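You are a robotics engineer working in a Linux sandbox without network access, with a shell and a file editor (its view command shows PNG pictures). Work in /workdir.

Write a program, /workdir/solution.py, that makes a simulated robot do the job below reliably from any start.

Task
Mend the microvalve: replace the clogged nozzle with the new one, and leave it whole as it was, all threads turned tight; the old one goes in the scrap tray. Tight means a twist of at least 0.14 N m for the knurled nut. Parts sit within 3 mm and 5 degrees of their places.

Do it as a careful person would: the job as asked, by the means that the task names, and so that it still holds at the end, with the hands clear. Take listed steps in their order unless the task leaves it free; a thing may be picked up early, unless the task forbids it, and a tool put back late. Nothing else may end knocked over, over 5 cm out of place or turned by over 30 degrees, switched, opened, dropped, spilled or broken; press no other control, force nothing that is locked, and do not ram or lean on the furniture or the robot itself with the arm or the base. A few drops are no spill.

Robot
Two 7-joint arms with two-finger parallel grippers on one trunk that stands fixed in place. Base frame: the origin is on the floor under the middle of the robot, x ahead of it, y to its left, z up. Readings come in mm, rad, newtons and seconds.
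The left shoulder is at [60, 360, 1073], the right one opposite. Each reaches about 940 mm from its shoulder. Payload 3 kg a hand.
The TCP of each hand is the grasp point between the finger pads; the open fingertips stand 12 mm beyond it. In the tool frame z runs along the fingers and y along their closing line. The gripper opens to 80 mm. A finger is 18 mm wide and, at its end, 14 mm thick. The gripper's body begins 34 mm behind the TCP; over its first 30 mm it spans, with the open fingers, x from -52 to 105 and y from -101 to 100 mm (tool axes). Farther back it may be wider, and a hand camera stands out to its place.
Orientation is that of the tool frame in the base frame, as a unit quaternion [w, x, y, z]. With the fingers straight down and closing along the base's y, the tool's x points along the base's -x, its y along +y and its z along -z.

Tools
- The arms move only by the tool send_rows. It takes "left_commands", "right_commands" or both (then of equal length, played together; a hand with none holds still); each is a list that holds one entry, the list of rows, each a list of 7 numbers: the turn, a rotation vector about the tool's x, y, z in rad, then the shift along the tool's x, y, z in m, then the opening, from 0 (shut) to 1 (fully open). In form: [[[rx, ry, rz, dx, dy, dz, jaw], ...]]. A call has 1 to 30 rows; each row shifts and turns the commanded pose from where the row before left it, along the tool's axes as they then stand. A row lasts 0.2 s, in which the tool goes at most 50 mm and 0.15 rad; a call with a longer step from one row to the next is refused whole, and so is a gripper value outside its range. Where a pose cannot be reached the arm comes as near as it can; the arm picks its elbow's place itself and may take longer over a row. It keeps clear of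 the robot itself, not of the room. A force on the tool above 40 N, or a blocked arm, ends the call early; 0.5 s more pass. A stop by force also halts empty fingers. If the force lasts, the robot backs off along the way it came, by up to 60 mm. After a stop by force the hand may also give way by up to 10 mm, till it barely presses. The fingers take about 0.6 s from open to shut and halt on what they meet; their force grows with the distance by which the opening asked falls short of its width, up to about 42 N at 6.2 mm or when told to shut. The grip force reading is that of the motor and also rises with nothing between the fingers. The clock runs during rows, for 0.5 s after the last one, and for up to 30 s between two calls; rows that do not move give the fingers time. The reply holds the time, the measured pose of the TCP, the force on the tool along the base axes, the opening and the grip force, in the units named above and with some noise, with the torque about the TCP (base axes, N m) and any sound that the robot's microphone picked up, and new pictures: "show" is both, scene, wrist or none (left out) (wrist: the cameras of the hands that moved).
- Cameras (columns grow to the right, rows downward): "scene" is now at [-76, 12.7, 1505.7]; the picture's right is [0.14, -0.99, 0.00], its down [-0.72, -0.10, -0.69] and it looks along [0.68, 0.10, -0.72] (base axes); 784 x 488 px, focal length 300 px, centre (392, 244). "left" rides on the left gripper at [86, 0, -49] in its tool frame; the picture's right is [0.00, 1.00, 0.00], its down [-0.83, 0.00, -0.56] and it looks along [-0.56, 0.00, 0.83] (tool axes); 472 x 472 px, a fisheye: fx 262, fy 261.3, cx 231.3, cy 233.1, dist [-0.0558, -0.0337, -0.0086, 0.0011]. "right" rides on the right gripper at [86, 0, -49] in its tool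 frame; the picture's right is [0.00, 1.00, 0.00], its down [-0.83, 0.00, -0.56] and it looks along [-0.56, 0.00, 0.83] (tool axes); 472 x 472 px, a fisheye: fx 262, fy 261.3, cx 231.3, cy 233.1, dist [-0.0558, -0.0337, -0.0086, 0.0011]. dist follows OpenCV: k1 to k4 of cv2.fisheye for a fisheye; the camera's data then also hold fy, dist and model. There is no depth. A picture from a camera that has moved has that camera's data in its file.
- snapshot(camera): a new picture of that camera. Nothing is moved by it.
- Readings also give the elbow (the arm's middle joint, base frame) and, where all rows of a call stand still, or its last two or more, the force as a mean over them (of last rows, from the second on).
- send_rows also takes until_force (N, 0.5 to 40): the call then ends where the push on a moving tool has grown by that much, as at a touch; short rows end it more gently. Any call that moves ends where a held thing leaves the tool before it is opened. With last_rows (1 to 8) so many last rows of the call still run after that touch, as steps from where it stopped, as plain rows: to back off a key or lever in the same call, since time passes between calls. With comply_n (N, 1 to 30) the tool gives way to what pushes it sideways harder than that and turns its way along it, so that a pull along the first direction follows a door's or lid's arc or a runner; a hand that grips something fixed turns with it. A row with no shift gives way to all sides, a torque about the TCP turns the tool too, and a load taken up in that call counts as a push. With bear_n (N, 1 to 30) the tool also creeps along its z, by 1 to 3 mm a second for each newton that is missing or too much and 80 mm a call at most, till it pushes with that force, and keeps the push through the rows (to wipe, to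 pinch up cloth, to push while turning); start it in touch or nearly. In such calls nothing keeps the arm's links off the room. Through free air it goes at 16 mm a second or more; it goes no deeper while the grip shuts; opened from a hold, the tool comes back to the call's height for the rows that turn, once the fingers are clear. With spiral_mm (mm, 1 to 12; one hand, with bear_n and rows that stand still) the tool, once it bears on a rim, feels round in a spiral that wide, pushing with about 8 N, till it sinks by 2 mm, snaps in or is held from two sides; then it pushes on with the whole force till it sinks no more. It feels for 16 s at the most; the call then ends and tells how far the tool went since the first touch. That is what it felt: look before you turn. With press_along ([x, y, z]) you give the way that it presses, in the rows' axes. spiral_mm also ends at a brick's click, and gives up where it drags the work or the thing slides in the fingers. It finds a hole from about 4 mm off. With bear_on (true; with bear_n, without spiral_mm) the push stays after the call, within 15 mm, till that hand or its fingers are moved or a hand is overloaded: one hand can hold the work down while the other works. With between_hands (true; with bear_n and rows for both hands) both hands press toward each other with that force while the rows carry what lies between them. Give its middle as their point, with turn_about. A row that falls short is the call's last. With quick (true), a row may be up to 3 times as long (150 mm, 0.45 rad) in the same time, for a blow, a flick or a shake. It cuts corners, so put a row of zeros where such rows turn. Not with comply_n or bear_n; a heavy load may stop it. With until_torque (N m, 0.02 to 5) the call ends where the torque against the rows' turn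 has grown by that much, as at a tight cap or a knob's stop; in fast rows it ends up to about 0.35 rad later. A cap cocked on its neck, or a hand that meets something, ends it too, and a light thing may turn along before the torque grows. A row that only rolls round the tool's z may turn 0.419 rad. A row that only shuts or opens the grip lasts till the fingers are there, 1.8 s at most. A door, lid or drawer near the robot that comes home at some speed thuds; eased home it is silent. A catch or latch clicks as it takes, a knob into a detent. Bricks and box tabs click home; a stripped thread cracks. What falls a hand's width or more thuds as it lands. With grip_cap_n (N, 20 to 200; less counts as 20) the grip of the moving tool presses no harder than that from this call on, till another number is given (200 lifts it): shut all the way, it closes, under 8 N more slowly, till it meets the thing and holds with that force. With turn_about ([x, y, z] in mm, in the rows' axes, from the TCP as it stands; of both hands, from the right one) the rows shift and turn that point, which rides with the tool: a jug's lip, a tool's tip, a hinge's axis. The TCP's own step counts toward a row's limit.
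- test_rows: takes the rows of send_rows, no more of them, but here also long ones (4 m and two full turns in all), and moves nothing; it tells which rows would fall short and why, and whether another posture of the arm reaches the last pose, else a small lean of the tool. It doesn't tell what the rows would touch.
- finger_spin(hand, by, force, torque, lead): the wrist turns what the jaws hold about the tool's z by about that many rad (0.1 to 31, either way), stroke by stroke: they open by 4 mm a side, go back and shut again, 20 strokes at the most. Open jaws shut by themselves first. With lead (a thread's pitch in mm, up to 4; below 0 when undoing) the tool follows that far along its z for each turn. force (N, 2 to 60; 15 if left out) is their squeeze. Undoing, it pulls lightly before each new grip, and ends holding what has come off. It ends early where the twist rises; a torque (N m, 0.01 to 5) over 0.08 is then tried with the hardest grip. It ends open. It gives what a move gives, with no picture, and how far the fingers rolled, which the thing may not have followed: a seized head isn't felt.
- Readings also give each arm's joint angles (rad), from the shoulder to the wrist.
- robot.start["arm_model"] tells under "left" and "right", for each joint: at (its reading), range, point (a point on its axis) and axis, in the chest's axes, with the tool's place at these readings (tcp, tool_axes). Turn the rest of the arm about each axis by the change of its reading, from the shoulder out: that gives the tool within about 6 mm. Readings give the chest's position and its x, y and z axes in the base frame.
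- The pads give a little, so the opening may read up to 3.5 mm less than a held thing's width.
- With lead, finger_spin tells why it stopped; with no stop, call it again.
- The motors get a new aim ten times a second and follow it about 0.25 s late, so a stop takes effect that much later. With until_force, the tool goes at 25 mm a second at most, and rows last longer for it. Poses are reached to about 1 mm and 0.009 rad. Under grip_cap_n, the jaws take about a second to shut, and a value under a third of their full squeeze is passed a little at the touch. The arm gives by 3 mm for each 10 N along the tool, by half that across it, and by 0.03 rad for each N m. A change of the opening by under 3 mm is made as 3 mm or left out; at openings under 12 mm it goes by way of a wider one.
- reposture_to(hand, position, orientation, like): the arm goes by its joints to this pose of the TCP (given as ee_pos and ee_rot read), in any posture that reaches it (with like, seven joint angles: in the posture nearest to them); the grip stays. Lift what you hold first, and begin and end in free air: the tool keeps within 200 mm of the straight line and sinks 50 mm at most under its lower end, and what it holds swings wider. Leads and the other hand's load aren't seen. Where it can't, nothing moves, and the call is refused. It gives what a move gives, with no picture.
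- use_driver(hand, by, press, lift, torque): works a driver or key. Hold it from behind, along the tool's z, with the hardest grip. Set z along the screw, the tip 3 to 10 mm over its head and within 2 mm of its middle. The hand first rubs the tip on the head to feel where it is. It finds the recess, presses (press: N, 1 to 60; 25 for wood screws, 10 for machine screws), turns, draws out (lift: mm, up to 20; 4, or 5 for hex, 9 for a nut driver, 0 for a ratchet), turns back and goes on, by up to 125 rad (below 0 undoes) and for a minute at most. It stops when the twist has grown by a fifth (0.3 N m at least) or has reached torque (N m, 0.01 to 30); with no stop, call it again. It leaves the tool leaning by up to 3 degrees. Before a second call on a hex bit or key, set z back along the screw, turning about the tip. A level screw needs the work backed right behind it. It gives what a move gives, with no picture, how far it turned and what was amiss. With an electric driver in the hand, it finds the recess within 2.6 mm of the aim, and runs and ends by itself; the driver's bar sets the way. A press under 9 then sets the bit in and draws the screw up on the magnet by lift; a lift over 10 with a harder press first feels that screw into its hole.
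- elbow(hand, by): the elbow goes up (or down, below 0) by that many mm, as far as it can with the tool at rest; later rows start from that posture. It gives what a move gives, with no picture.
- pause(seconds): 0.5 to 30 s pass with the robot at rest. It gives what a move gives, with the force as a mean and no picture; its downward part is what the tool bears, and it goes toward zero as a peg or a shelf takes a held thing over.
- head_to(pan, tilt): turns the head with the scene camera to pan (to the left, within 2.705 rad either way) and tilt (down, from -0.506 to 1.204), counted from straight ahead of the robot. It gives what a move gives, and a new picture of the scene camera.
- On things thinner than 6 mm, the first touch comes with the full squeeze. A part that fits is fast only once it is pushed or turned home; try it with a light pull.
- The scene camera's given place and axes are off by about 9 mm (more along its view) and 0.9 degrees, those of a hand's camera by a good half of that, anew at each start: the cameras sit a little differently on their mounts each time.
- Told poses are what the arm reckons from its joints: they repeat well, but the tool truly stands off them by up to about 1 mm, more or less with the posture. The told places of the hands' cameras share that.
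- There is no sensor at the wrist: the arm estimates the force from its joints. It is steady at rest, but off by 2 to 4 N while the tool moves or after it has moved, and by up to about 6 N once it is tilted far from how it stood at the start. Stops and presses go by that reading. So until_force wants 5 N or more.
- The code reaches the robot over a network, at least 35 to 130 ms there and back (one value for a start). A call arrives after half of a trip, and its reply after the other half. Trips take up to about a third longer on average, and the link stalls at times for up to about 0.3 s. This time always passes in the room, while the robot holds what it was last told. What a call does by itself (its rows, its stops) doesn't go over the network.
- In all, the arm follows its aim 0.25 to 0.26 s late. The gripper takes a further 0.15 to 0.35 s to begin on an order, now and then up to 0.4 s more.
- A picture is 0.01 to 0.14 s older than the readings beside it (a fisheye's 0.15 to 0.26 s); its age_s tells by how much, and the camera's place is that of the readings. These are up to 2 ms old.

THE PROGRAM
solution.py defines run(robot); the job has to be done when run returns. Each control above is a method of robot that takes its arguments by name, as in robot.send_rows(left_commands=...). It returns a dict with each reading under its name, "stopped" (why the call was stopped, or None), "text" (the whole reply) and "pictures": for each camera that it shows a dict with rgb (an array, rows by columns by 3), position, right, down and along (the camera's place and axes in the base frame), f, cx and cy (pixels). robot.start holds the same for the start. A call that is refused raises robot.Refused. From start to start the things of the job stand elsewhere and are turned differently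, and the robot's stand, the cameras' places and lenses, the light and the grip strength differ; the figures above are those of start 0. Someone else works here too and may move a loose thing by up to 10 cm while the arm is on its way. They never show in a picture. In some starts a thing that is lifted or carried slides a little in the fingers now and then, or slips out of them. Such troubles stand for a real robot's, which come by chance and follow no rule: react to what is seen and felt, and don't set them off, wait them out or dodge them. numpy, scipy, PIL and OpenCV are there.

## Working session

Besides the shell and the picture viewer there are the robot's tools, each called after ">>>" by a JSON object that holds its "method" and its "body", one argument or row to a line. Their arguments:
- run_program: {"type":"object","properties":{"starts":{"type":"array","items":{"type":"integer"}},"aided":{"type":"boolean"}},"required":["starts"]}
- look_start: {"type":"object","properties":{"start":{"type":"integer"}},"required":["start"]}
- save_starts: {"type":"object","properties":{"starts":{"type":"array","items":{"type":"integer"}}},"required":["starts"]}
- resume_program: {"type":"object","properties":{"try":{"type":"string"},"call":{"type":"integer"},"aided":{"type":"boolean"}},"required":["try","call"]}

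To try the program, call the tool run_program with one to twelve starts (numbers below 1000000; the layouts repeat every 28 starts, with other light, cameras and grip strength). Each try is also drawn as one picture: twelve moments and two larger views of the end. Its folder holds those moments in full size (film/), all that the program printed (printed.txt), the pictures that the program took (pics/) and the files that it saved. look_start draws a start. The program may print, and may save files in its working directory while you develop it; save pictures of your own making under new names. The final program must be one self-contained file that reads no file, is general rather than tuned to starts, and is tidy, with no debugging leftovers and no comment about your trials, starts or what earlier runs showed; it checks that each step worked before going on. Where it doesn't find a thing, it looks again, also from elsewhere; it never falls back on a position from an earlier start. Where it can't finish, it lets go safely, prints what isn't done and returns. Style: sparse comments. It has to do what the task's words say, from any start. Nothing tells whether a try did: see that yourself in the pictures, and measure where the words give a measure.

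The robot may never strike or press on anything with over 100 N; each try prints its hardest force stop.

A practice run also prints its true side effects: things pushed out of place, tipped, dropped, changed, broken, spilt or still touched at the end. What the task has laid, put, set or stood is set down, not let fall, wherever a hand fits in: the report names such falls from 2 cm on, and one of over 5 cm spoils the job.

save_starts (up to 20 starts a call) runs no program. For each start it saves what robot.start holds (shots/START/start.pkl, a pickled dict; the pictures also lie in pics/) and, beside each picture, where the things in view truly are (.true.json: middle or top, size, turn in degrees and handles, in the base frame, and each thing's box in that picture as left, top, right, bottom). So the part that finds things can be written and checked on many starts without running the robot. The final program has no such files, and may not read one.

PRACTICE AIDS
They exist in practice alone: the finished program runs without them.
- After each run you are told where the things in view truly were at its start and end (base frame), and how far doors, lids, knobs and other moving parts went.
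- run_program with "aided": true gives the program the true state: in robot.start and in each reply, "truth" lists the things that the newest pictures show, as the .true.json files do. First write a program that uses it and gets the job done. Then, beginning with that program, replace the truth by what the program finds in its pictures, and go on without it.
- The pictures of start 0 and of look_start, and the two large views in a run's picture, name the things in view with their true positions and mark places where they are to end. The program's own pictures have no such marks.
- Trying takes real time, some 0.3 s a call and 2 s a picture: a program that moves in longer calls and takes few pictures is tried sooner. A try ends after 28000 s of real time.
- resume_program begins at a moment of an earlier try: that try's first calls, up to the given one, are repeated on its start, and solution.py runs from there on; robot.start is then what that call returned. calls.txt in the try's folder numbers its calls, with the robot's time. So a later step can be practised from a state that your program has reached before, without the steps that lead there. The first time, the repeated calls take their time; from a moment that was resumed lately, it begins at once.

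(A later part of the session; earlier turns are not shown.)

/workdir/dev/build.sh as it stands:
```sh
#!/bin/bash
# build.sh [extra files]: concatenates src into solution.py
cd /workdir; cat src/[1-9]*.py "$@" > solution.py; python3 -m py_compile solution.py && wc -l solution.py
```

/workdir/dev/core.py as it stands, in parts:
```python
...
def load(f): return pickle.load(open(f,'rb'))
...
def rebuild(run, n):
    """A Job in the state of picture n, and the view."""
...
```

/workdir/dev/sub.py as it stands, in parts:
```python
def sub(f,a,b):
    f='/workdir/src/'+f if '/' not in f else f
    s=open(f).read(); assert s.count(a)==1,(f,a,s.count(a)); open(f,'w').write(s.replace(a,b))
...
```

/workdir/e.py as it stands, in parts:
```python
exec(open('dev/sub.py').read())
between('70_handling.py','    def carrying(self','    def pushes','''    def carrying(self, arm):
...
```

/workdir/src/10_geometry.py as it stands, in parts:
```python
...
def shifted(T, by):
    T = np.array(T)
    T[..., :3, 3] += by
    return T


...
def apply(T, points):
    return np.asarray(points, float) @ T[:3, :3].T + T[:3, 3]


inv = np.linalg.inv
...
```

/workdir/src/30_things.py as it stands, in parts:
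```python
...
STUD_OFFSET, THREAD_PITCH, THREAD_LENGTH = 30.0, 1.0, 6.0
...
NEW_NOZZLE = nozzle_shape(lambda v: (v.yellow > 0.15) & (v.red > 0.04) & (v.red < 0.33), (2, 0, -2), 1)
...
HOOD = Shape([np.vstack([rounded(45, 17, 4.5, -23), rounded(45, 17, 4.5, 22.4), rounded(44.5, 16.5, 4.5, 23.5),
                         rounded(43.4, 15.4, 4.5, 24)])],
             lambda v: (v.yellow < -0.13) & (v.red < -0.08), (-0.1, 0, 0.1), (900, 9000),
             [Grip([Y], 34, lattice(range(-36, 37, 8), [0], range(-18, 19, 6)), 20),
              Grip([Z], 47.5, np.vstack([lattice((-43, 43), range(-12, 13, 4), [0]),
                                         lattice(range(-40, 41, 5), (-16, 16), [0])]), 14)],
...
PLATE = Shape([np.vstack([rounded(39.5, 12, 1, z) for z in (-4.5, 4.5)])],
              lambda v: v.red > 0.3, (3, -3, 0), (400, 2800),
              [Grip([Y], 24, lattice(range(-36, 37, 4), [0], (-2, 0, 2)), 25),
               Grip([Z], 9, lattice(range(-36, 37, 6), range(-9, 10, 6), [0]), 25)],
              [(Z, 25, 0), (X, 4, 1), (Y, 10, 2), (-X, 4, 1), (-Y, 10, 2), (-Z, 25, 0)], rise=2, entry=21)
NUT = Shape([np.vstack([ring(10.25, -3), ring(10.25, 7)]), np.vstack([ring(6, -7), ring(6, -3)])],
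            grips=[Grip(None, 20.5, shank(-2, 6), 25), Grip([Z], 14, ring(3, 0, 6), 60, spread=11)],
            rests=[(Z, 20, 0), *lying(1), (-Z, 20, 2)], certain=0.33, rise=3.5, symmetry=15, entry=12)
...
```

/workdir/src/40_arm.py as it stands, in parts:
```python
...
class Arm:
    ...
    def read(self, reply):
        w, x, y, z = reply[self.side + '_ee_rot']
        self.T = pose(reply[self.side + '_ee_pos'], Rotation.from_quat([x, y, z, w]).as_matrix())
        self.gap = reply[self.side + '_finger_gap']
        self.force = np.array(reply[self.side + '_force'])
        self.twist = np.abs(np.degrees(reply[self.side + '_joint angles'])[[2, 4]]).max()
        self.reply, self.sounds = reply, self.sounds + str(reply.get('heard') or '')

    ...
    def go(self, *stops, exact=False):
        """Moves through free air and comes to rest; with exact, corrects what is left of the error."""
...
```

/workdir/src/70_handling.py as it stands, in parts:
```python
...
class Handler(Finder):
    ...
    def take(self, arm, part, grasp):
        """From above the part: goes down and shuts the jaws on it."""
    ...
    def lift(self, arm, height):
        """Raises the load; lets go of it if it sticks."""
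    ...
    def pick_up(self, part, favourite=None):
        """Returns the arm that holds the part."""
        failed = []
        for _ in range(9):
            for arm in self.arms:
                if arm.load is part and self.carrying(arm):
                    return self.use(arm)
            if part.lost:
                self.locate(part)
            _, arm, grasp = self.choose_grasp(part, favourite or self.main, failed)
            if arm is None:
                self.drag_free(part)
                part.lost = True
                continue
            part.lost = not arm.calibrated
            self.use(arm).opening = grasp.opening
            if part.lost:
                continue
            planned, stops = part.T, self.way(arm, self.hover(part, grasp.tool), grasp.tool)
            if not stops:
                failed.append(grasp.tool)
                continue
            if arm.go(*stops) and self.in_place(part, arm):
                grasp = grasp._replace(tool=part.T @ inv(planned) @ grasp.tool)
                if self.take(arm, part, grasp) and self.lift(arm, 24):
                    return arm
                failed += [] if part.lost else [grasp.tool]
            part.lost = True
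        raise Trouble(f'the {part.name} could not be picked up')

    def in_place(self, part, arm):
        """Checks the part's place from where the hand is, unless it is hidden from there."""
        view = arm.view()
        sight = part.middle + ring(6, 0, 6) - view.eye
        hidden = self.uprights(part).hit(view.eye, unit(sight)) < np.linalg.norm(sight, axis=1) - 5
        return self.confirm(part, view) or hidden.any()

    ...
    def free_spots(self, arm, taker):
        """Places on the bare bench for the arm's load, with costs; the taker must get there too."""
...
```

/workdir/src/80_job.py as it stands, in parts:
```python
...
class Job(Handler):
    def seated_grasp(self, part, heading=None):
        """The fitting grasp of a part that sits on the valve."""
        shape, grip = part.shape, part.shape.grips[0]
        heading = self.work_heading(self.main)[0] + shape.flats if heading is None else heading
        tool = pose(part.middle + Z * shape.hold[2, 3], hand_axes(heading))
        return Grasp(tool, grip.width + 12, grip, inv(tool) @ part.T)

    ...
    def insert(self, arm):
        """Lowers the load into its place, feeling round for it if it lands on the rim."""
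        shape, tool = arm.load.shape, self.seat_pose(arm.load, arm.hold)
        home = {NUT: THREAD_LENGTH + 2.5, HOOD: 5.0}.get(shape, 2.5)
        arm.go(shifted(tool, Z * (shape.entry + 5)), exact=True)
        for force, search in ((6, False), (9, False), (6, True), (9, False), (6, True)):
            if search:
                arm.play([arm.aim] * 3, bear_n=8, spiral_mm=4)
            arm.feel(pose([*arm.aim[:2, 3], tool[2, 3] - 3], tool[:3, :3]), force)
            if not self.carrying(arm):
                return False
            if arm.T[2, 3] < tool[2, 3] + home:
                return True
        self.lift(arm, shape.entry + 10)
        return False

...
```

```bash
cd /workdir; cat dev/tr.sh; W=200 N=80 dev/tr.sh 050_start537 560 800
```

```text
#!/bin/bash
# tr.sh run_start from to [regex]
awk -v a=$2 -v b=$3 '$1>=a && $1<=b' runs/$1/trace.txt | grep -E "${4:-.}" | grep -v -E "${X:-stroke|look ->}" | sed -e 's/stopped in row \([0-9]*\) ([a-z]* hand): /r\1 /g' -e 's/  */ /g' -e 's/\[ /[/g' -e 's/ \]/]/g' -e 's/ f\[[^]]*\]//' -e 's/the force on the too/F/' -e 's/truetilt/tt/' | cut -c1-${W:-160} | head -${N:-40}
 571 > locate heater plate
 578 measure heater plate (v27,v28) [-46.2 -148.7 3.6] -> (1.0,<[-50.8 -150.1 4.5] y15 t0@-165>) m0.96 err[-1.1 -0.3 0.4] dyaw0 tt0
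 578 choose_grasp -> (2.0,R,<[-50.8 -150.1 14.] h-165 p0> open38 grip24 hold[0. 0. 9.5]) 
 578 > withdraw R
 588 untwist <[129.9 -133.3 403.2] h90 p-0> -> None NOTE twist 0
 596 > locate heater plate
 603 measure heater plate (v29,v30) [-46.4 -148.6 3.6] -> (0.9,<[-50.9 -150. 4.5] y15 t0@-165>) m0.93 err[-1. -0.2 0.4] dyaw0 tt0
 603 choose_grasp -> (2.0,R,<[-50.9 -150. 14.] h-165 p0> open38 grip24 hold[0. 0. 9.5]) 
 603 > withdraw R
 614 untwist <[129.9 -133.3 403.2] h90 p-0> -> None NOTE twist 1
 622 > locate heater plate
 628 measure heater plate (v31,v32) [-46.7 -148.5 3.6] -> (0.9,<[-51. -149.9 4.5] y15 t0@-165>) m0.94 err[-0.9 -0.2 0.4] dyaw0 tt0
 628 choose_grasp -> (2.0,R,<[-51. -149.9 14.] h-165 p0> open38 grip24 hold[0. 0. 9.5]) 
 628 > withdraw R
 639 untwist <[129.9 -133.3 403.2] h90 p-0> -> None NOTE twist 1
 647 > locate heater plate
 654 measure heater plate (v33,v34) [-46.6 -148.7 3.6] -> (1.0,<[-50.8 -149.9 4.5] y15 t0@-165>) m0.96 err[-1. -0.3 0.4] dyaw-0 tt0
 654 choose_grasp -> (2.0,R,<[-50.8 -149.9 14.] h-165 p0> open38 grip24 hold[0. 0. 9.5]) 
 654 > withdraw R
 664 untwist <[129.9 -133.3 403.2] h90 p-0> -> None NOTE twist 1
 672 > locate heater plate
 672 NOTE unreachable R <[-25.8 -143.3 121.3] h-165 p-0>
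 672 NOTE unreachable R <[-25.8 -143.3 121.3] h-165 p-0>
 672 NOTE unreachable R <[-25.8 -143.3 121.3] h-165 p-0>
 672 NOTE unreachable R <[-25. -150. 121.3] h180 p-0>
 672 NOTE unreachable R <[-25. -150. 121.3] h180 p-0>
 672 NOTE unreachable R <[-25. -150. 121.3] h180 p-0>
 675 NOTE unreachable R <[-40.2 -174.3 120.4] h105 p-0>
 675 NOTE unreachable R <[-40.2 -174.3 120.4] h105 p-0>
 675 NOTE unreachable R <[-40.2 -174.3 120.4] h105 p-0>
 675 NOTE unreachable R <[-46.8 -175.2 120.4] h90 p-0>
 675 NOTE unreachable R <[-46.8 -175.2 120.4] h90 p-0>
 675 NOTE unreachable R <[-46.8 -175.2 120.4] h90 p-0>
 675 NOTE unreachable R <[-33.9 -171.8 120.4] h120 p-0>
 675 NOTE unreachable R <[-33.9 -171.8 120.4] h120 p-0>
 675 NOTE unreachable R <[-33.9 -171.8 120.4] h120 p-0>
 675 NOTE unreachable R <[-53.5 -174.3 120.4] h75 p-0>
 675 NOTE unreachable R <[-53.5 -174.3 120.4] h75 p-0>
 675 NOTE unreachable R <[-53.5 -174.3 120.4] h75 p-0>
 680 measure heater plate (v35,v36) [-46.8 -149.4 3.6] -> (1.0,<[-50.9 -150.1 4.5] y15 t0@15>) m0.96 err[-1.1 -0.3 0.4] dyaw-0 tt0
 680 choose_grasp -> (2.1,R,<[-50.9 -150.1 14.] h-165 p-0> open38 grip24 hold[0. 0. 9.5]) 
 680 > withdraw R
 691 untwist <[129.9 -133.3 403.2] h90 p-0> -> None NOTE twist 1
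 699 > locate heater plate
 699 NOTE unreachable R <[-25.9 -143.5 121.3] h-165 p-0>
 699 NOTE unreachable R <[-25.9 -143.5 121.3] h-165 p-0>
 699 NOTE unreachable R <[-25.9 -143.5 121.3] h-165 p-0>
 699 NOTE unreachable R <[-25. -150.1 121.3] h180 p-0>
 699 NOTE unreachable R <[-25. -150.1 121.3] h180 p-0>
 699 NOTE unreachable R <[-25. -150.1 121.3] h180 p-0>
 702 NOTE unreachable R <[-40. -174.1 120.4] h105 p-0>
 702 NOTE unreachable R <[-40. -174.1 120.4] h105 p-0>
 702 NOTE unreachable R <[-40. -174.1 120.4] h105 p-0>
 702 NOTE unreachable R <[-46.7 -175. 120.4] h90 p-0>
 702 NOTE unreachable R <[-46.7 -175. 120.4] h90 p-0>
 702 NOTE unreachable R <[-46.7 -175. 120.4] h90 p-0>
 702 NOTE unreachable R <[-33.8 -171.5 120.4] h120 p-0>
 702 NOTE unreachable R <[-33.8 -171.5 120.4] h120 p-0>
 702 NOTE unreachable R <[-33.8 -171.5 120.4] h120 p-0>
 702 NOTE unreachable R <[-53.4 -174.1 120.4] h75 p-0>
 702 NOTE unreachable R <[-53.4 -174.1 120.4] h75 p-0>
 702 NOTE unreachable R <[-53.4 -174.1 120.4] h75 p-0>
 707 measure heater plate (v37,v38) [-46.7 -149.1 3.6] -> (1.0,<[-50.8 -150.1 4.5] y15 t0@-165>) m0.97 err[-1.1 -0.4 0.4] dyaw-0 tt0
 707 choose_grasp -> (2.0,R,<[-50.8 -150.1 14.] h-165 p0> open38 grip24 hold[0. 0. 9.5]) 
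 707 > withdraw R
 718 untwist <[129.9 -133.3 403.2] h90 p-0> -> None NOTE twist 0
 726 > locate heater plate
 726 NOTE unreachable R <[-25.8 -143.4 121.3] h-165 p-0>
 726 NOTE unreachable R <[-25.8 -143.4 121.3] h-165 p-0>
 726 NOTE unreachable R <[-25.8 -143.4 121.3] h-165 p-0>
 726 NOTE unreachable R <[-24.9 -150.1 121.3] h180 p-0>
 726 NOTE unreachable R <[-24.9 -150.1 121.3] h180 p-0>
 726 NOTE unreachable R <[-24.9 -150.1 121.3] h180 p-0>
 728 NOTE unreachable R <[-39.7 -174.2 120.4] h105 p-0>
 728 NOTE unreachable R <[-39.7 -174.2 120.4] h105 p-0>
 728 NOTE unreachable R <[-39.7 -174.2 120.4] h105 p-0>
 728 NOTE unreachable R <[-46.4 -175.1 120.4] h90 p-0>
 728 NOTE unreachable R <[-46.4 -175.1 120.4] h90 p-0>
 728 NOTE unreachable R <[-46.4 -175.1 120.4] h90 p-0>
 728 NOTE unreachable R <[-33.5 -171.6 120.4] h120 p-0>
```

View /workdir/runs/050_start537/film.png

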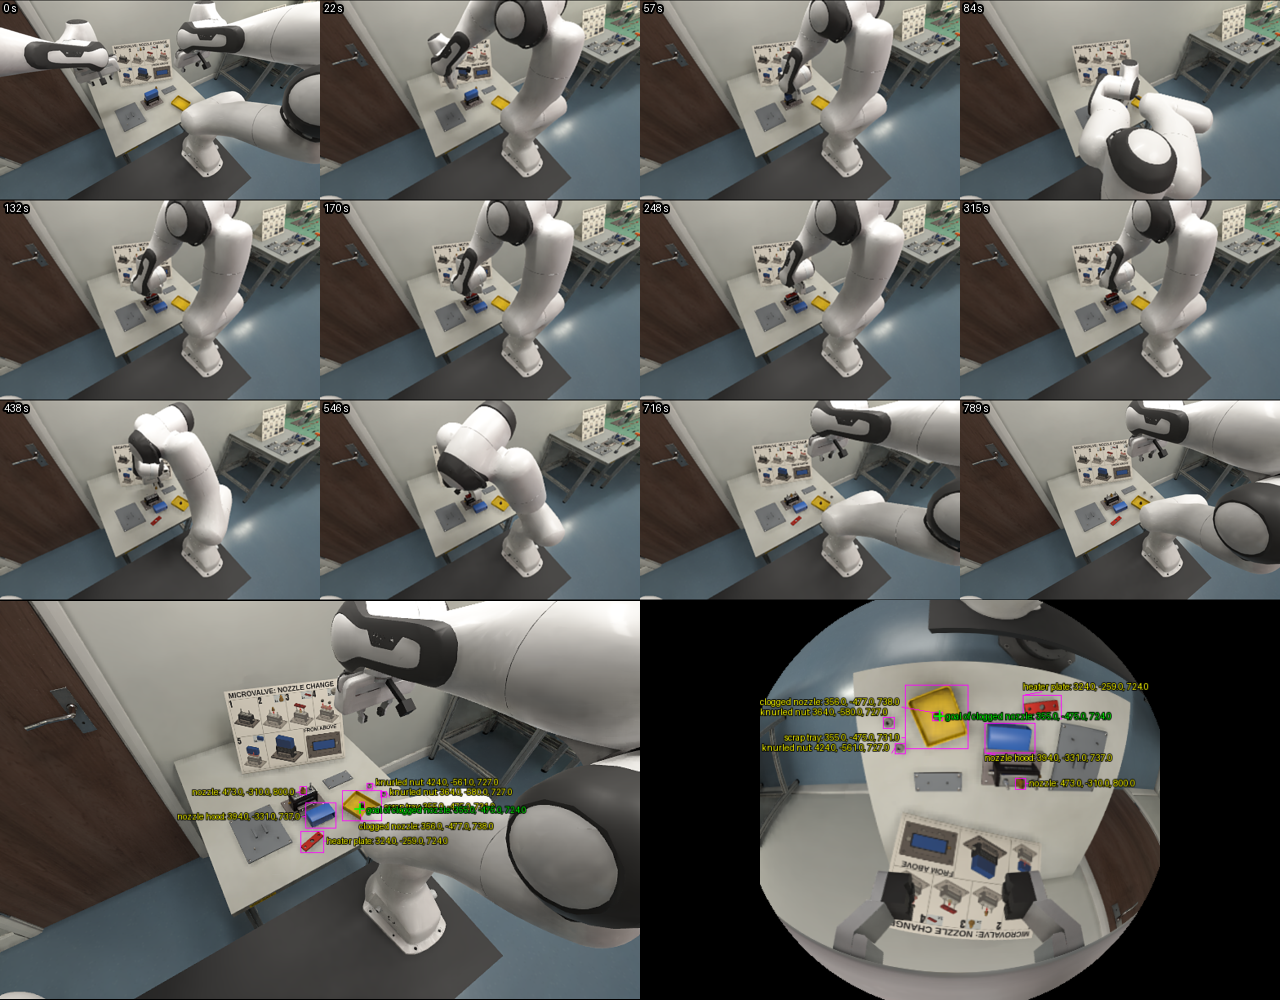

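```bash
cd /workdir; W=220 N=60 X=stroke dev/tr.sh 050_start537 500 604; awk '$0 ~ / 5[6-9][0-9]\.[0-9]/' runs/050_start537/calls.txt | cut -c1-200 | head -40
```

```text
 502 look -> v23 <[-82.2 -153.5 119.5] h-105 p0>
 502 measure heater plate (v22,v23) [-89.6 -177.1 3.6] -> (1.0,<[-93.3 -179. 4.5] y14 t0@-166>) m0.99 err[-0.1 0.2 0.4] dyaw0 tt0
 502 choose_grasp -> (11.4,R,<[-93.3 -179. 14.] h-166 p0> open38 grip24 hold[0. 0. 9.5]) 
 502 NOTE unreachable R <[-93.3 -179. 14.] h-166 p0>
 502 NOTE unreachable R <[-93.3 -179. 14.] h-166 p0>
 502 NOTE unreachable R <[-93.3 -179. 14.] h-166 p0>
 502 choose_grasp -> (13.8,R,<[-93.3 -179. 14.] h14 p-0> open38 grip24 hold[0. 0. 9.5]) 
 502 NOTE unreachable R <[-93.3 -179. 14.] h14 p-0>
 502 NOTE unreachable R <[-93.3 -179. 14.] h14 p-0>
 514 confirm heater plate v24 -> True <[-92.7 -179. 4.5] y14 t0@-166> err[-0. -0.4 0.4] dyaw0 tt0
 517 feel <[-92.7 -179. 14.] h14 p-0> 7 -> False <[-92.6 -179. 13.5] h14 p0> j130 gap37.8 
 520 grasp grip24 -> True <[-92.7 -179.2 13.6] h14 p-0> j130 gap23.4 
 524 check_hold R -> None v25 hold [0.2 -0. 8.6] tilt 0.4 err[0.6 0.3 0.9] dyaw0 tt0
 524 > insert R
 531 feel <[0.1 0.5 86.1] h-0 p-0> 6 -> True <[0.5 0.6 92.4] h-0 p-0> j120 gap23.0 r10 the force on the t 
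 532 feel <[0.5 0.6 86.1] h-0 p-0> 9 -> True <[0.3 0.5 92.3] h-0 p-0> j120 gap23.0 r3 the force on the to 
 538 TEXT r3 it sank and bears again, or is held from two sides; the commanded pose is now the measured one
 538 BEAR <[0.9 0.4 91.8] h-0 p-0> j119 gap23.0 r3 it sank and bears a ["right joints allow a turn about the tool's z of: [1.222, -5.061]", 'the right tool went since the first touch: [-0.2, -0.8, -0.3]', 'r3 it sank and
 539 feel <[0.9 0.4 86.1] h-0 p-0> 6 -> True <[0.9 0.4 91.8] h-0 p-0> j119 gap23.0 r2 the force on the to 
 540 feel <[0.9 0.4 86.1] h-0 p-0> 9 -> True <[0.9 0.5 91.8] h-0 p-0> j119 gap23.0 r2 the force on the to 
 545 BEAR <[-0.5 0.4 92.] h0 p-0> j119 gap23.0 r3 it sank and bears a ["right joints allow a turn about the tool's z of: [1.222, -5.061]", 'the right tool went since the first touch: [0.0, 1.6, -0.1]', 'r3 it sank and be
 546 feel <[-0.5 0.4 86.1] h-0 p-0> 6 -> True <[-0.4 0.5 92.] h0 p-0> j119 gap23.0 r2 the force on the to 
 548 > put_aside R
 548 choose_grasp -> (2.0,R,<[-50. -150. 14.] h-165 p0> open38 grip24 hold[0. 0. 9.5]) 
 548 > set_down R <[-49.8 -149.9 13.5] h15 p-0>
 554 feel <[-49.8 -149.9 5.5] h15 p-0> 6 -> True <[-50.5 -149.3 15.6] h15 p-0> j136 gap23.0 r9 the force on the to 
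 557 confirm heater plate v26 -> True <[-50.3 -149.8 4.5] y15 t0@80> err[-0.8 -0.9 0.4] dyaw-0 tt0
 557 choose_grasp -> (2.0,R,<[-50.3 -149.8 14.] h-165 p0> open38 grip24 hold[0. 0. 9.5]) 
 557 > withdraw R
 571 > locate heater plate
 573 look -> v27 <[-25.2 -143.5 121.2] h-165 p0>
 578 look -> v28 <[-59.6 -126.4 120.6] h-60 p-0>
 578 measure heater plate (v27,v28) [-46.2 -148.7 3.6] -> (1.0,<[-50.8 -150.1 4.5] y15 t0@-165>) m0.96 err[-1.1 -0.3 0.4] dyaw0 tt0
 578 choose_grasp -> (2.0,R,<[-50.8 -150.1 14.] h-165 p0> open38 grip24 hold[0. 0. 9.5]) 
 578 > withdraw R
 588 untwist <[129.9 -133.3 403.2] h90 p-0> -> None NOTE twist 0
 596 > locate heater plate
 598 look -> v29 <[-25.6 -143.4 121.4] h-165 p-0>
 603 look -> v30 <[-59.3 -126.4 120.7] h-60 p-0>
 603 measure heater plate (v29,v30) [-46.4 -148.6 3.6] -> (0.9,<[-50.9 -150. 4.5] y15 t0@-165>) m0.93 err[-1. -0.2 0.4] dyaw0 tt0
 603 choose_grasp -> (2.0,R,<[-50.9 -150. 14.] h-165 p0> open38 grip24 hold[0. 0. 9.5]) 
 603 > withdraw R
254 563.2 s send_rows
255 563.3 s test_rows
256 570.0 s send_rows
257 570.8 s send_rows
258 571.0 s test_rows
259 572.8 s send_rows
260 572.8 s snapshot
261 573.1 s test_rows
262 577.5 s send_rows
263 577.5 s snapshot
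264 577.7 s test_rows
265 584.3 s send_rows
266 587.2 s send_rows
267 588.4 s reposture_to
268 588.4 s test_rows
269 595.2 s send_rows
270 596.2 s send_rows
271 596.4 s test_rows
272 598.2 s send_rows
273 598.2 s snapshot
274 598.5 s test_rows
```

```bash
cd /workdir; W=220 N=40 dev/tr.sh 050_start537 380 450; head -3 runs/050_start537/calls.txt
```

```text
 384 feel <[-50. -150. 6.5] h-165 p-0> 6 -> True <[-50.4 -149.3 14.3] h-165 p0> j102 gap23.4 r10 the force on the t 
 387 confirm heater plate v13 -> True <[-50.6 -149.7 4.5] y15 t0@-52> err[0.3 -0.6 0.4] dyaw0 tt0
 387 > take_off clogged nozzle
 387 > withdraw R
 400 untwist <[129.9 -133.3 403.2] h90 p-0> -> None NOTE twist 1
 413 feel <[0. 0. 80.5] h-150 p-0> 7 -> False <[-0.1 -0.5 80.8] h-150 p0> j12 gap28.4 
 416 grasp grip17 -> True <[-0.2 -0.5 80.8] h-150 p-0> j12 gap16.2 
 417 > scrap
 420 confirm scrap tray v14 -> True <[165.2 -118.3 11.] y110 t0@110> err[-0.1 -0.3 -0.1] dyaw-0 tt0
 420 > set_down R <[166.4 -117.5 18.8] h180 p-0>
 425 feel <[166.4 -117.5 10.8] h180 p-0> 6 -> True <[166.6 -117.4 18.5] h-180 p-0> j40 gap16.2 r10 the force on the t 
 428 confirm clogged nozzle v15 -> True <[166.4 -117.5 18.5] y-29 t0@97> err[-0.3 0.5 0.4] dyaw1 tt0
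 428 in_tray -> True 
 428 > put_on new nozzle
 428 > locate new nozzle
 436 measure new nozzle (v16,v17) [94.2 101.2 11.6] -> (1.0,<[92.5 100.7 14.5] y113 t0@113>) m0.99 err[-0.2 -0.4 0.4] dyaw-0 tt0
 436 choose_grasp -> (0.8,R,<[92.5 100.7 14.5] h83 p0> open31 grip17 hold[0. 0. 0.]) 
 438 confirm new nozzle v18 -> True <[92.5 100.9 14.5] y112 t0@112> err[-0. -0.4 0.4] dyaw-1 tt0
 445 feel <[92.5 100.9 14.5] h82 p0> 7 -> False <[92.5 100.6 14.] h82 p0> j48 gap31.3 
 448 grasp grip17 -> True <[92.5 100.6 14.1] h82 p0> j48 gap16.2 
1 5.2 s send_rows
2 6.8 s reposture_to
3 8.8 s send_rows
```

```bash
cd /workdir; W=240 N=60 X=stroke dev/tr.sh 050_start537 448 502; W=200 N=40 dev/tr.sh 050_start537 0 384 "put_aside|set_down|untwist|merit|STOP|unreach"
```

```text
 448 grasp grip17 -> True <[92.5 100.6 14.1] h82 p0> j48 gap16.2 
 454 check_hold R -> None v19 hold [0. -0. 5.3] tilt -0.7 err[-0. 0. -0.3] dyaw-0 tt2
 454 > insert R
 457 feel <[0.1 -0. 82.8] h150 p1> 6 -> True <[-0. 0.4 85.6] h150 p1> j30 gap15.8 r5 the force on the to 
 460 confirm new nozzle v20 -> True <[0.2 0.2 80.5] y-0 t0@0> err[0.2 -0.2 0.4] dyaw-1 tt0
 460 seated new nozzle -> True 
 460 > put_on heater plate
 460 choose_grasp -> (1.9,R,<[-50.6 -149.7 14.] h-165 p0> open38 grip24 hold[0. 0. 9.5]) 
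 466 confirm heater plate v21 -> False <[-50.6 -149.7 4.5] y15 t0@-52> err[29.3 -42.6 0.4] dyaw1 tt0
 466 > locate heater plate
 466 > withdraw R
 479 untwist <[129.9 -133.3 403.2] h90 p-0> -> None NOTE twist 0
 479 NOTE unreachable R <[-37.7 -172.1 121.3] h120 p-0>
 479 NOTE unreachable R <[-37.7 -172.1 121.3] h120 p-0>
 479 NOTE unreachable R <[-37.7 -172.1 121.3] h120 p-0>
 485 look -> v22 <[-32. -167.4 121.5] h135 p-0>
 485 > withdraw R
 492 untwist <[129.9 -133.3 403.2] h90 p-0> -> None NOTE twist 0
 502 look -> v23 <[-82.2 -153.5 119.5] h-105 p0>
 502 measure heater plate (v22,v23) [-89.6 -177.1 3.6] -> (1.0,<[-93.3 -179. 4.5] y14 t0@-166>) m0.99 err[-0.1 0.2 0.4] dyaw0 tt0
 502 choose_grasp -> (11.4,R,<[-93.3 -179. 14.] h-166 p0> open38 grip24 hold[0. 0. 9.5]) 
 502 NOTE unreachable R <[-93.3 -179. 14.] h-166 p0>
 502 NOTE unreachable R <[-93.3 -179. 14.] h-166 p0>
 502 NOTE unreachable R <[-93.3 -179. 14.] h-166 p0>
 502 choose_grasp -> (13.8,R,<[-93.3 -179. 14.] h14 p-0> open38 grip24 hold[0. 0. 9.5]) 
 502 NOTE unreachable R <[-93.3 -179. 14.] h14 p-0>
 502 NOTE unreachable R <[-93.3 -179. 14.] h14 p-0>
 7 untwist <[339.6 440. 1123.1] h-0 p-0> -> None NOTE twist 0
 10 untwist <[339.8 -440. 1123.1] h-0 p-0> -> None NOTE twist 0
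 15 merit L -> -67.5 
 15 merit R -> 326 
 60 > put_aside R
 60 NOTE unreachable R <[10. -130. 34.1] h180 p-0>
 60 > set_down R <[10. -130. 34.1] h180 p-0>
 60 NOTE unreachable R <[10. -130. 59.1] h180 p-0>
 66 STOP <[10.3 -129.4 134.6] h180 p0> j112 gap0.0 r6 the held thing left thud
 79 untwist <[129.9 -133.3 403.2] h90 p-0> -> None NOTE twist 1
 91 untwist <[129.9 -133.3 403.2] h90 p-0> -> None NOTE twist 0
 108 NOTE unreachable R <[129.9 -133.3 403.2] h90 p-0>
 108 NOTE unreachable R <[129.9 -133.3 403.2] h90 p-0>
 108 NOTE unreachable R <[129.9 -133.3 403.2] h90 p-0>
 116 untwist <[129.9 -133.3 403.2] h90 p-0> -> None NOTE twist 0
 234 > put_aside R
 234 > set_down R <[250. -50. 15.5] h-165 p-0>
 353 > put_aside R
 353 > set_down R <[270. -110. 15.5] h-165 p-0>
 375 > put_aside R
 375 > set_down R <[-50. -150. 14.5] h-165 p-0>
```

```bash
cd /workdir; cat dev/mkresume.py; python3 dev/mkresume.py 050_start537 28 '
arm = job.main
job.plate.lost = False
_, arm, grasp = job.choose_grasp(job.plate, job.main)
arm.opening = grasp.opening
stops = job.way(arm, job.hover(job.plate, grasp.tool), grasp.tool)
print([fmt(s) for s in stops])
print(arm.go(*stops), fmt(arm.T), arm.reply["text"])
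print(arm.go(stops[-1]), fmt(arm.T), arm.reply["text"])
'; tail -30 solution.py
```

```text
"""mkresume.py RUN n 'statements on job': builds solution.py that goes on from the state of picture n."""
import pickle, sys, glob, subprocess, numpy as np
run, n, code = sys.argv[1], int(sys.argv[2]), sys.argv[3]
L = lambda k: pickle.load(open('/workdir/runs/%s/v%03d.pkl' % (run, k), 'rb'))
d = L(n); mounts = {L(k)['side']: L(k)['mount'].tolist() for k in range(1, n + 1)}
start = pickle.load(open('/workdir/shots/0/start.pkl', 'rb'))
state = dict(bench=d['bench'].tolist(), leaflet=[np.array(a).tolist() for a in d['leaflet']], parts=[None if T is None else T.tolist() for T in d['parts']],
             side=d['side'], mounts=mounts, model={s: {'point': np.array(start['arm_model'][s]['point']).tolist()} for s in ('left', 'right')})
open('/workdir/dev/resume.py', 'w').write('''
STATE = %r
def run(robot):
    r = robot.pause(seconds=0.5)
    class R:
        start = dict(r, arm_model=STATE['model'])
        def __getattr__(self, k): return getattr(robot, k)
    job = Job(R()); job.bench = np.array(STATE['bench']); job.leaflet = Boxes(*STATE['leaflet'])
    for p, T in zip(job.parts, STATE['parts']):
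        p.T = None if T is None else np.array(T)
        p.fitted = p.seat is not None and T is not None and np.linalg.norm((job.bench @ p.seat - p.T)[:3, 3]) < 3
    for a in job.arms:
        a.opening = a.gap
        if a.side in STATE['mounts']: a.mount, a.calibrated = np.array(STATE['mounts'][a.side]), True
    job.main = job.active = job.arms[STATE['side'] == 'right']
    try:
        %s
    except Exception:
        say(traceback.format_exc()); print(traceback.format_exc()[-500:])
''' % (state, code))
subprocess.run(['/workdir/dev/build.sh', 'dev/trace.py', 'dev/resume.py'])
        say(traceback.format_exc()); print(traceback.format_exc()[-700:])
    print('real %.0f s, %d pictures' % (time.time() - t, DEV['n']))

STATE = {'bench': [[0.0008807954297684883, 0.9999996120996303, 0.0, 473.0377873684661], [-0.9999996120996303, 0.0008807954297684883, 0.0, -310.00068059193507], [0.0, 0.0, 1.0, 719.8998551091643], [0.0, 0.0, 0.0, 1.0]], 'leaflet': [[[[-0.28927998829841073, 0.8324141681927367, 0.4726560493212296, 759.7001166025746], [-0.9572445290353752, -0.25155616305990647, -0.14283699960615337, -407.40544299400455], [0.0, -0.49376730290381476, 0.8695940723003925, 844.2218875901126], [0.0, 0.0, 0.0, 1.0]]], [[265.8632249069327, 30.0, 160.0]]], 'parts': [[[-0.014758994036480103, 1.5708499755604344e-12, 0.9998910801157451, 393.54599212804646], [-0.9998910801157451, -2.3186690913191928e-14, -0.014758994036480124, -330.80659136267013], [0.0, -1.0000000000000002, 1.5710210909958278e-12, 736.7465213273013], [0.0, 0.0, 0.0, 1.0]], [[-0.2553263875825026, -0.9668549197289474, -7.912784505222693e-10, 422.4365274449275], [0.9668549197289474, -0.2553263875825026, 6.094442611263626e-10, -560.3896234108659], [-7.912784506460766e-10, -6.09444261072778e-10, 0.9999999999999999, 726.899855114907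], [0.0, 0.0, 0.0, 1.0]], [[-0.26074592540745917, -0.9654074592540745, 4.3823158761017346e-10, 363.6373280805516], [0.9654074592540742, -0.26074592540745917, -8.421390244804402e-11, -581.2571732468091], [1.955678301535649e-10, 4.011136113119552e-10, 0.9999999999999998, 726.8998551116368], [0.0, 0.0, 0.0, 1.0]], [[0.25725647191182915, 0.9663431624736003, 5.052228647843381e-10, 323.1746346492895], [-0.9663431624736002, 0.2572564719118292, -8.633955830623062e-11, -259.8736475703601], [-2.1340549173892923e-10, -4.660072519616732e-10, 0.9999999999999998, 724.3998551228118], [0.0, 0.0, 0.0, 1.0]], [[-0.4913864349892277, 0.8709416579246732, 4.028454885139121e-10, 355.7091717049913], [-0.8709416579246735, -0.49138643498922774, 5.243908463381282e-11, -476.50485276610675], [2.43624191922706e-10, -3.250870614711744e-10, 1.0000000000000002, 738.3999583927225], [0.0, 0.0, 0.0, 1.0]], [[0.0008807954297684883, 0.9999996120996303, 0.0, 473.0377873684661], [-0.9999996120996303, 0.0008807954297684883, 0.0, -310.00068059193507], [0.0, 0.0, 1.0, 800.3998551091643], [0.0, 0.0, 0.0, 1.0]], [[0.9400531541063541, -0.34102795699349964, 1.8801898776291789e-06, 354.9269989276855], [0.34102795699281757, 0.9400531541082344, 6.820862308961647e-07, -475.29575139436116], [-2.0000888986036002e-06, 0.0, 0.9999999999979998, 730.899958773008], [0.0, 0.0, 0.0, 1.0]]], 'side': 'right', 'mounts': {'right': [[0.9999505022370943, 0.0030427358923853123, 0.00947284719986692, -2.004126176644018], [-0.0030685711151193433, 0.9999916091287322, 0.0027139534705100496, -0.3225220225168513], [-0.009464509870790542, -0.00274288724118008, 0.9999514486326262, 4.231827668921517], [0.0, 0.0, 0.0, 1.0]]}, 'model': {'left': {'point': [[60.0, 360.0, 0.0], [60.0, 360.0, 0.0], [-82.1, 371.6, 282.0], [-9.8, 357.0, 319.0], [368.5, 294.0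, 234.3], [368.5, 294.0, 234.3], [455.3, 280.4, 127.2]]}, 'right': {'point': [[60.0, -360.0, 0.0], [60.0, -360.0, 0.0], [43.5, -366.8, 315.5], [116.9, -329.5, 320.1], [427.1, -172.6, 137.3], [427.1, -172.6, 137.3], [505.7, -133.0, 30.4]]}}}
def run(robot):
    r = robot.pause(seconds=0.5)
    class R:
        start = dict(r, arm_model=STATE['model'])
        def __getattr__(self, k): return getattr(robot, k)
    job = Job(R()); job.bench = np.array(STATE['bench']); job.leaflet = Boxes(*STATE['leaflet'])
    for p, T in zip(job.parts, STATE['parts']):
        p.T = None if T is None else np.array(T)
        p.fitted = p.seat is not None and T is not None and np.linalg.norm((job.bench @ p.seat - p.T)[:3, 3]) < 3
    for a in job.arms:
        a.opening = a.gap
        if a.side in STATE['mounts']: a.mount, a.calibrated = np.array(STATE['mounts'][a.side]), True
    job.main = job.active = job.arms[STATE['side'] == 'right']
    try:
        
arm = job.main
job.plate.lost = False
_, arm, grasp = job.choose_grasp(job.plate, job.main)
arm.opening = grasp.opening
stops = job.way(arm, job.hover(job.plate, grasp.tool), grasp.tool)
print([fmt(s) for s in stops])
print(arm.go(*stops), fmt(arm.T), arm.reply["text"])
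print(arm.go(stops[-1]), fmt(arm.T), arm.reply["text"])

    except Exception:
        say(traceback.format_exc()); print(traceback.format_exc()[-500:])Sorry: IndentationError: expected an indented block after 'try' statement on line 2013 (solution.py, line 2015)
```

```bash
cd /workdir; python3 dev/mkresume.py 050_start537 28 '_, arm, grasp = job.choose_grasp(job.plate, job.main); arm.opening = grasp.opening; stops = job.way(arm, job.hover(job.plate, grasp.tool), grasp.tool); print([fmt(s) for s in stops]); print(arm.go(*stops), fmt(arm.T), arm.reply["text"]); print(arm.go(stops[-1]), fmt(arm.T), arm.reply["text"])'
```

```text
2016 solution.py
```

>>> {"method": "resume_program", "body": {
  "try": "050_start537",
  "call": 267,
  "aided": true
}}

```text
start 537: the program ran to its end; ended at 597 s after 5 calls; force stops 0; side effects: none; picture: runs/051_start537/film.png
truly, at the start (base frame, mm): nozzle middle [574.0, -402.0, 734.0], turned -37.0 degrees; nozzle hood middle [473.0, -310.0, 802.0], turned -90.0 degrees; scrap top [355.0, -475.0, 724.0], turned 20.0 degrees; scrap tray middle [355.0, -475.0, 731.0], turned 20.0 degrees
truly, at the end (base frame, mm): nozzle middle [473.0, -310.0, 800.0], turned 30.0 degrees; heater plate middle [323.0, -259.0, 724.0], turned -75.0 degrees; nozzle hood middle [394.0, -331.0, 737.0], turned -91.0 degrees; scrap top [355.0, -475.0, 724.0], turned 20.0 degrees; scrap tray middle [355.0, -475.0, 731.0], turned 20.0 degrees; leaflet middle [756.0, -403.0, 853.0], turned -107.0 degrees
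['<[ 129.9 -133.1  403.1] h90 p-0>', '<[ -50.3 -149.8  403.1] h-165 p0>', '<[ -50.3 -149.8   54. ] h-165 p0>']
False <[ -48.2 -150.7  104.3] h-165 p-0> time: 596.0
left_ee_pos: [339.4, 440.1, 1123.3]
left_ee_rot: [0.001, 0.0, 1.0, 0.001]
left_force: [0.7, 0.3, 1.9]
left_wrist_torque: [0.03, -0.01, -0.04]
left_finger_gap: 79.9
left_gripper_force: 0.0
left_joint angles: [-0.264, -0.88, -0.012, 2.683, -0.01, 1.335, -0.269]
left_elbow: [-123.8, 311.0, 1337.9]
right_ee_pos: [322.3, -261.9, 824.2]
right_ee_rot: [0.001, 0.794, -0.607, 0.002]
right_force: [1.6, -0.7, 1.8]
right_wrist_torque: [-0.15, 0.23, 0.02]
right_finger_gap: 38.2
right_gripper_force: 0.1
right_joint angles: [1.309, -0.195, -1.211, 3.033, -0.82, 0.257, -0.929]
right_elbow: [125.9, -412.0, 1389.0]
right hand out of reach, approached as far as the arm can: row 2 (row 2: the arm would meet the robot's body; short by 12.0 mm and 0.0 rad)
right joints allow a turn about the tool's z of: [2.967, 0.0]
chest position: [-0.2, 0.1, 1073.1]
chest axes: [[1.0, 0.0001, -0.0001], [-0.0001, 1.0, 0.0], [0.0001, 0.0, 1.0]]
head pan, tilt: [-0.541, 0.876]
False <[ -48.2 -150.7  104.4] h-165 p-0> time: 596.8
left_ee_pos: [339.3, 440.0, 1123.3]
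left_ee_rot: [0.001, 0.0, 1.0, 0.001]
left_force: [0.7, 0.4, 1.8]
left_wrist_torque: [0.01, -0.01, -0.04]
left_finger_gap: 79.9
left_gripper_force: 0.1
left_joint angles: [-0.264, -0.88, -0.012, 2.683, -0.01, 1.335, -0.269]
left_elbow: [-123.8, 311.0, 1337.9]
right_ee_pos: [322.3, -261.9, 824.3]
right_ee_rot: [0.001, 0.794, -0.607, 0.002]
right_force: [1.6, -0.7, 1.8]
right_wrist_torque: [-0.15, 0.24, 0.03]
right_finger_gap: 38.2
right_gripper_force: 0.0
right_joint angles: [1.309, -0.195, -1.211, 3.033, -0.82, 0.257, -0.929]
right_elbow: [125.9, -412.0, 1389.0]
right hand out of reach, approached as far as the arm can: row 1 (row 1: the arm would meet the robot's body; short by 17.0 mm and 0.0 rad)
right joints allow a turn about the tool's z of: [2.967, 0.0]
chest position: [-0.3, -0.0, 1073.1]
chest axes: [[1.0, 0.0, 0.0], [0.0, 1.0, 0.0], [0.0, 0.0, 1.0]]
head pan, tilt: [-0.541, 0.876]
```

```bash
cd /workdir; cat dev/sub.py; cat dev/core.py | head -50; python3 - <<'E'
exec(open('dev/sub.py').read())
sub('src/70_handling.py', """            if not stops:
                failed.append(grasp.tool)
                continue
            if arm.go(*stops) and self.in_place(part, arm):
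                grasp = grasp._replace(tool=part.T @ inv(planned) @ grasp.tool)
                if self.take(arm, part, grasp) and self.lift(arm, 24):
                    return arm
                failed += [] if part.lost else [grasp.tool]
            part.lost = True
""", """            if not (stops and arm.go(*stops)):
                failed.append(grasp.tool)
            elif self.in_place(part, arm):
                grasp = grasp._replace(tool=part.T @ inv(planned) @ grasp.tool)
                if self.take(arm, part, grasp) and self.lift(arm, 24):
                    return arm
                failed += [] if part.lost else [grasp.tool]
            part.lost = bool(stops)
""")
sub('src/80_job.py', "home = {NUT: THREAD_LENGTH + 2.5, HOOD: 5.0}.get(shape, 2.5)", "home = {NUT: THREAD_LENGTH + 2.5, NEW_NOZZLE: 2.5}.get(shape, 5.0)")
E
```

```text
def sub(f,a,b):
    f='/workdir/src/'+f if '/' not in f else f
    s=open(f).read(); assert s.count(a)==1,(f,a,s.count(a)); open(f,'w').write(s.replace(a,b))
def between(f,a,b,new):
    f='/workdir/src/'+f if '/' not in f else f
    s=open(f).read(); assert s.count(a)==1,(f,a,s.count(a)); i=s.index(a); j=s.index(b,i+1) if b else len(s); open(f,'w').write(s[:i]+new+s[j:])
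import glob,pickle,sys
import numpy as np
from PIL import Image
np.set_printoptions(precision=2, suppress=True, linewidth=170)
for _f in sorted(glob.glob("/workdir/src/[1-9]*.py")): exec(compile(open(_f).read(),_f,'exec'))
def load(f): return pickle.load(open(f,'rb'))
class FakeArm:
    def __init__(s): s.mount=np.eye(4)
def draw_boxes(im,view,B,sc,col=(0,255,0),off=(0,0)):
    for T,h in zip(B.T,B.half):
        C=np.array(list(itertools.product([-1,1],repeat=3)))
        for i in range(8):
            for j in range(i):
                if abs(C[i]-C[j]).sum()==2:
                    P=apply(T,np.linspace(C[i]*h,C[j]*h,12)); px=(view.project(P)-off+.5)*sc-.5
                    cv2.polylines(im,[(px*16).astype(np.int32)],False,col,1,cv2.LINE_AA,4)
def big(view,sc,crop=None,g=.7):
    a=view.lens['rgb']
    if crop: a=a[crop[1]:crop[3],crop[0]:crop[2]]
    return cv2.resize((255*(a/255.)**g).astype(np.uint8),None,fx=sc,fy=sc,interpolation=cv2.INTER_CUBIC)
def dots(im,px,sc,col=(255,0,255),off=(0,0)):
    for p in (np.asarray(px)-off+.5)*sc-.5: cv2.circle(im,tuple((p*16).astype(int).tolist()),16,col,-1,cv2.LINE_AA,4)
def save(ims,cols,name='/workdir/a.png',flip=True):
    H=max(i.shape[0] for i in ims);W=max(i.shape[1] for i in ims)
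    ims=[np.pad(i[::-1,::-1] if flip else i,((0,H-i.shape[0]),(0,W-i.shape[1]),(0,0))) for i in ims]
    while len(ims)%cols: ims.append(np.zeros_like(ims[0]))
    Image.fromarray(np.vstack([np.hstack(ims[i:i+cols]) for i in range(0,len(ims),cols)])).save(name)
def lview(run, n):
    d = load('/workdir/runs/%s/v%03d.pkl' % (run, n)); A = FakeArm(); A.mount = d['mount']
    v = View(d, A, fingers(d['gap']).at(d['tool'])); v.d = d
    return v
def silhouette(im, v, shape, T, sc, col=(0,255,0), off=(0,0)):
    for piece in shape.pieces:
        P = apply(T, piece); from scipy.spatial import ConvexHull
        H = ConvexHull(piece); E = np.vstack([np.linspace(P[a], P[b], 12) for s in H.simplices for a, b in ((s[0],s[1]),(s[1],s[2]),(s[0],s[2]))])
        px = (v.project(E) - off + .5) * sc - .5
        cv2.polylines(im, [cv2.convexHull((px * 16).astype(np.int32))], True, col, 1, cv2.LINE_AA, 4)
import re
_start = load('/workdir/shots/0/start.pkl')
class FakeRobot:
    start = _start
    class Refused(Exception): pass
def rebuild(run, n):
    """A Job in the state of picture n, and the view."""
    v = lview(run, n); d = v.d; J = Job(FakeRobot)
    J.bench = d['bench']; J.leaflet = Boxes(*d['leaflet'])
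    for p, T in zip(J.parts, d['parts']):
        p.T = T; p.fitted = p.seat is not None and T is not None and J.bench is not None and np.linalg.norm((J.bench @ p.seat - T)[:3, 3]) < 3
    A = J.main = J.active = J.arms[d['side'] == 'right']; A.mount = d['mount']; A.T = A.aim = d['tool']; A.gap = A.opening = d['gap']; A.hold = d['hold']; A.calibrated = True
    if d['load'] is not None: A.load = J.parts[d['load']]; A.grip = A.load.shape.grips[0]; A.load.fitted = False
```

```bash
cd /workdir; cat > /tmp/p1.py <<'E'
exec(open('/workdir/dev/core.py').read())
Arm.reaches=lambda s,st: True
J,A,v=rebuild('050_start537',13)
J.plate.T=J.bench@J.plate.seat; A.load=J.plate; A.grip=PLATE.grips[0]; A.hold=PLATE.hold; A.gap=23.4; A.opening=0
A.T=A.aim=shifted(J.seated_grasp(J.plate).tool, Z*30)
c,s=J.free_spots(A,A)
for ci,si in list(zip(c,s))[:25]: print(round(ci), apply(inv(J.bench),si)[:2], si[:2].round())
print([ (p.name, apply(inv(J.bench),p.middle).round()) for p in J.parts])
E
python3 /tmp/p1.py; for d in runs/04[4678]_start* runs/050_start*; do python3 - $d <<'E'
import sys,re,glob,pickle,numpy as np
d=sys.argv[1]; f=sorted(glob.glob(d+'/v*.pkl'))
if f:
    B=pickle.load(open(f[-1],'rb'))['bench']
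    xs=[]
    for l in open(d+'/trace.txt'):
        m=re.search(r'> set_down . <\[([^\]]*)\]',l)
        if m: xs.append(round((B@[*map(float,m.group(1).split()),1])[0]))
    if xs and min(xs)<380: print(d, int(d.split('start')[1])%28, xs)
E
done
```

```text
103 [ -50. -150.] [ 323. -260.]
107 [ -50. -170.] [ 303. -260.]
114 [ -30. -170.] [ 303. -280.]
118 [ -10. -170.] [ 303. -300.]
121 [  50. -170.] [ 303. -360.]
121 [  70. -170.] [ 303. -380.]
123 [ -70. -170.] [ 303. -240.]
123 [  10. -170.] [ 303. -320.]
124 [  30. -170.] [ 303. -340.]
126 [  10. -190.] [ 283. -320.]
126 [ -10. -190.] [ 283. -300.]
126 [  30. -190.] [ 283. -340.]
126 [ -30. -190.] [ 283. -280.]
127 [  50. -190.] [ 283. -360.]
127 [ -50. -190.] [ 283. -260.]
129 [ -70. -190.] [ 283. -240.]
137 [ -90. -170.] [ 303. -220.]
140 [ -90. -190.] [ 283. -220.]
141 [-110. -170.] [ 303. -200.]
142 [-130. -170.] [ 303. -180.]
143 [-110. -190.] [ 283. -200.]
143 [  70. -190.] [ 283. -380.]
144 [-150. -170.] [ 303. -160.]
144 [-130. -190.] [ 283. -180.]
145 [-170. -170.] [ 303. -140.]
[('hood', array([ 21., -80.,  17.])), ('nut', array([250., -51.,   7.])), ('nut', array([ 271., -110.,    7.])), ('heater plate', array([ 0.,  0., 80.])), ('clogged nozzle', array([ 0.,  0., 80.])), ('new nozzle', array([92., 98., 12.])), ('scrap tray', array([ 167., -118.,   11.]))]
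runs/044_start423 3 [491, 575, 434, 364, 645, 735]
runs/044_start425 5 [343, 423, 363, 303, 355, 477]
runs/044_start432 12 [455, 710, 512, 370, 599]
runs/044_start437 17 [343, 463, 523, 303, 386]
runs/044_start440 20 [473, 394, 374, 354, 389, 490, 410, 374, 374]
runs/046_start420 0 [511, 426, 370, 652, 640]
runs/046_start428 8 [373, 433, 493, 353, 387]
runs/046_start434 14 [568, 483, 426, 370, 657]
runs/046_start435 15 [733, 462, 789, 377, 695]
runs/046_start438 18 [546, 461, 603, 376, 704]
runs/046_start439 19 [547, 759, 462, 377, 692, 589]
runs/046_start442 22 [374, 373, 513, 354, 435]
runs/047_start430 10 [546, 461, 405, 348, 673, 447]
runs/047_start444 24 [373, 472, 392, 353, 392, 493]
runs/047_start445 25 [675, 448, 759, 363, 636]
runs/047_start447 27 [547, 717, 462, 377, 690, 789]
runs/047_start450 2 [737, 511, 440, 666, 593, 685, 369]
runs/047_start453 5 [425, 362, 363, 304, 357, 363]
runs/047_start468 20 [473, 393, 373, 353, 388, 495, 425, 485, 410, 373, 378, 373]
runs/048_start478 2 [739, 512, 696, 427, 594, 365]
runs/048_start481 5 [343, 425, 365, 302, 357]
runs/048_start488 12 [454, 709, 539, 369, 598]
runs/048_start496 20 [474, 393, 373, 352, 389, 495, 496]
runs/048_start506 2 [739, 512, 696, 427, 594, 366, 367]
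runs/048_start524 20 [473, 393, 373, 353, 389, 495, 411]
runs/050_start532 0 [511, 426, 370, 653, 640]
runs/050_start534 2 [738, 511, 695, 427, 593, 367, 368]
runs/050_start535 3 [490, 575, 434, 363, 645, 734]
runs/050_start537 5 [343, 423, 363, 323, 356, 323]
runs/050_start540 8 [373, 433, 493, 353, 387]
runs/050_start541 9 [547, 745, 462, 377, 682, 802]
runs/050_start542 10 [547, 461, 405, 348, 674]
```

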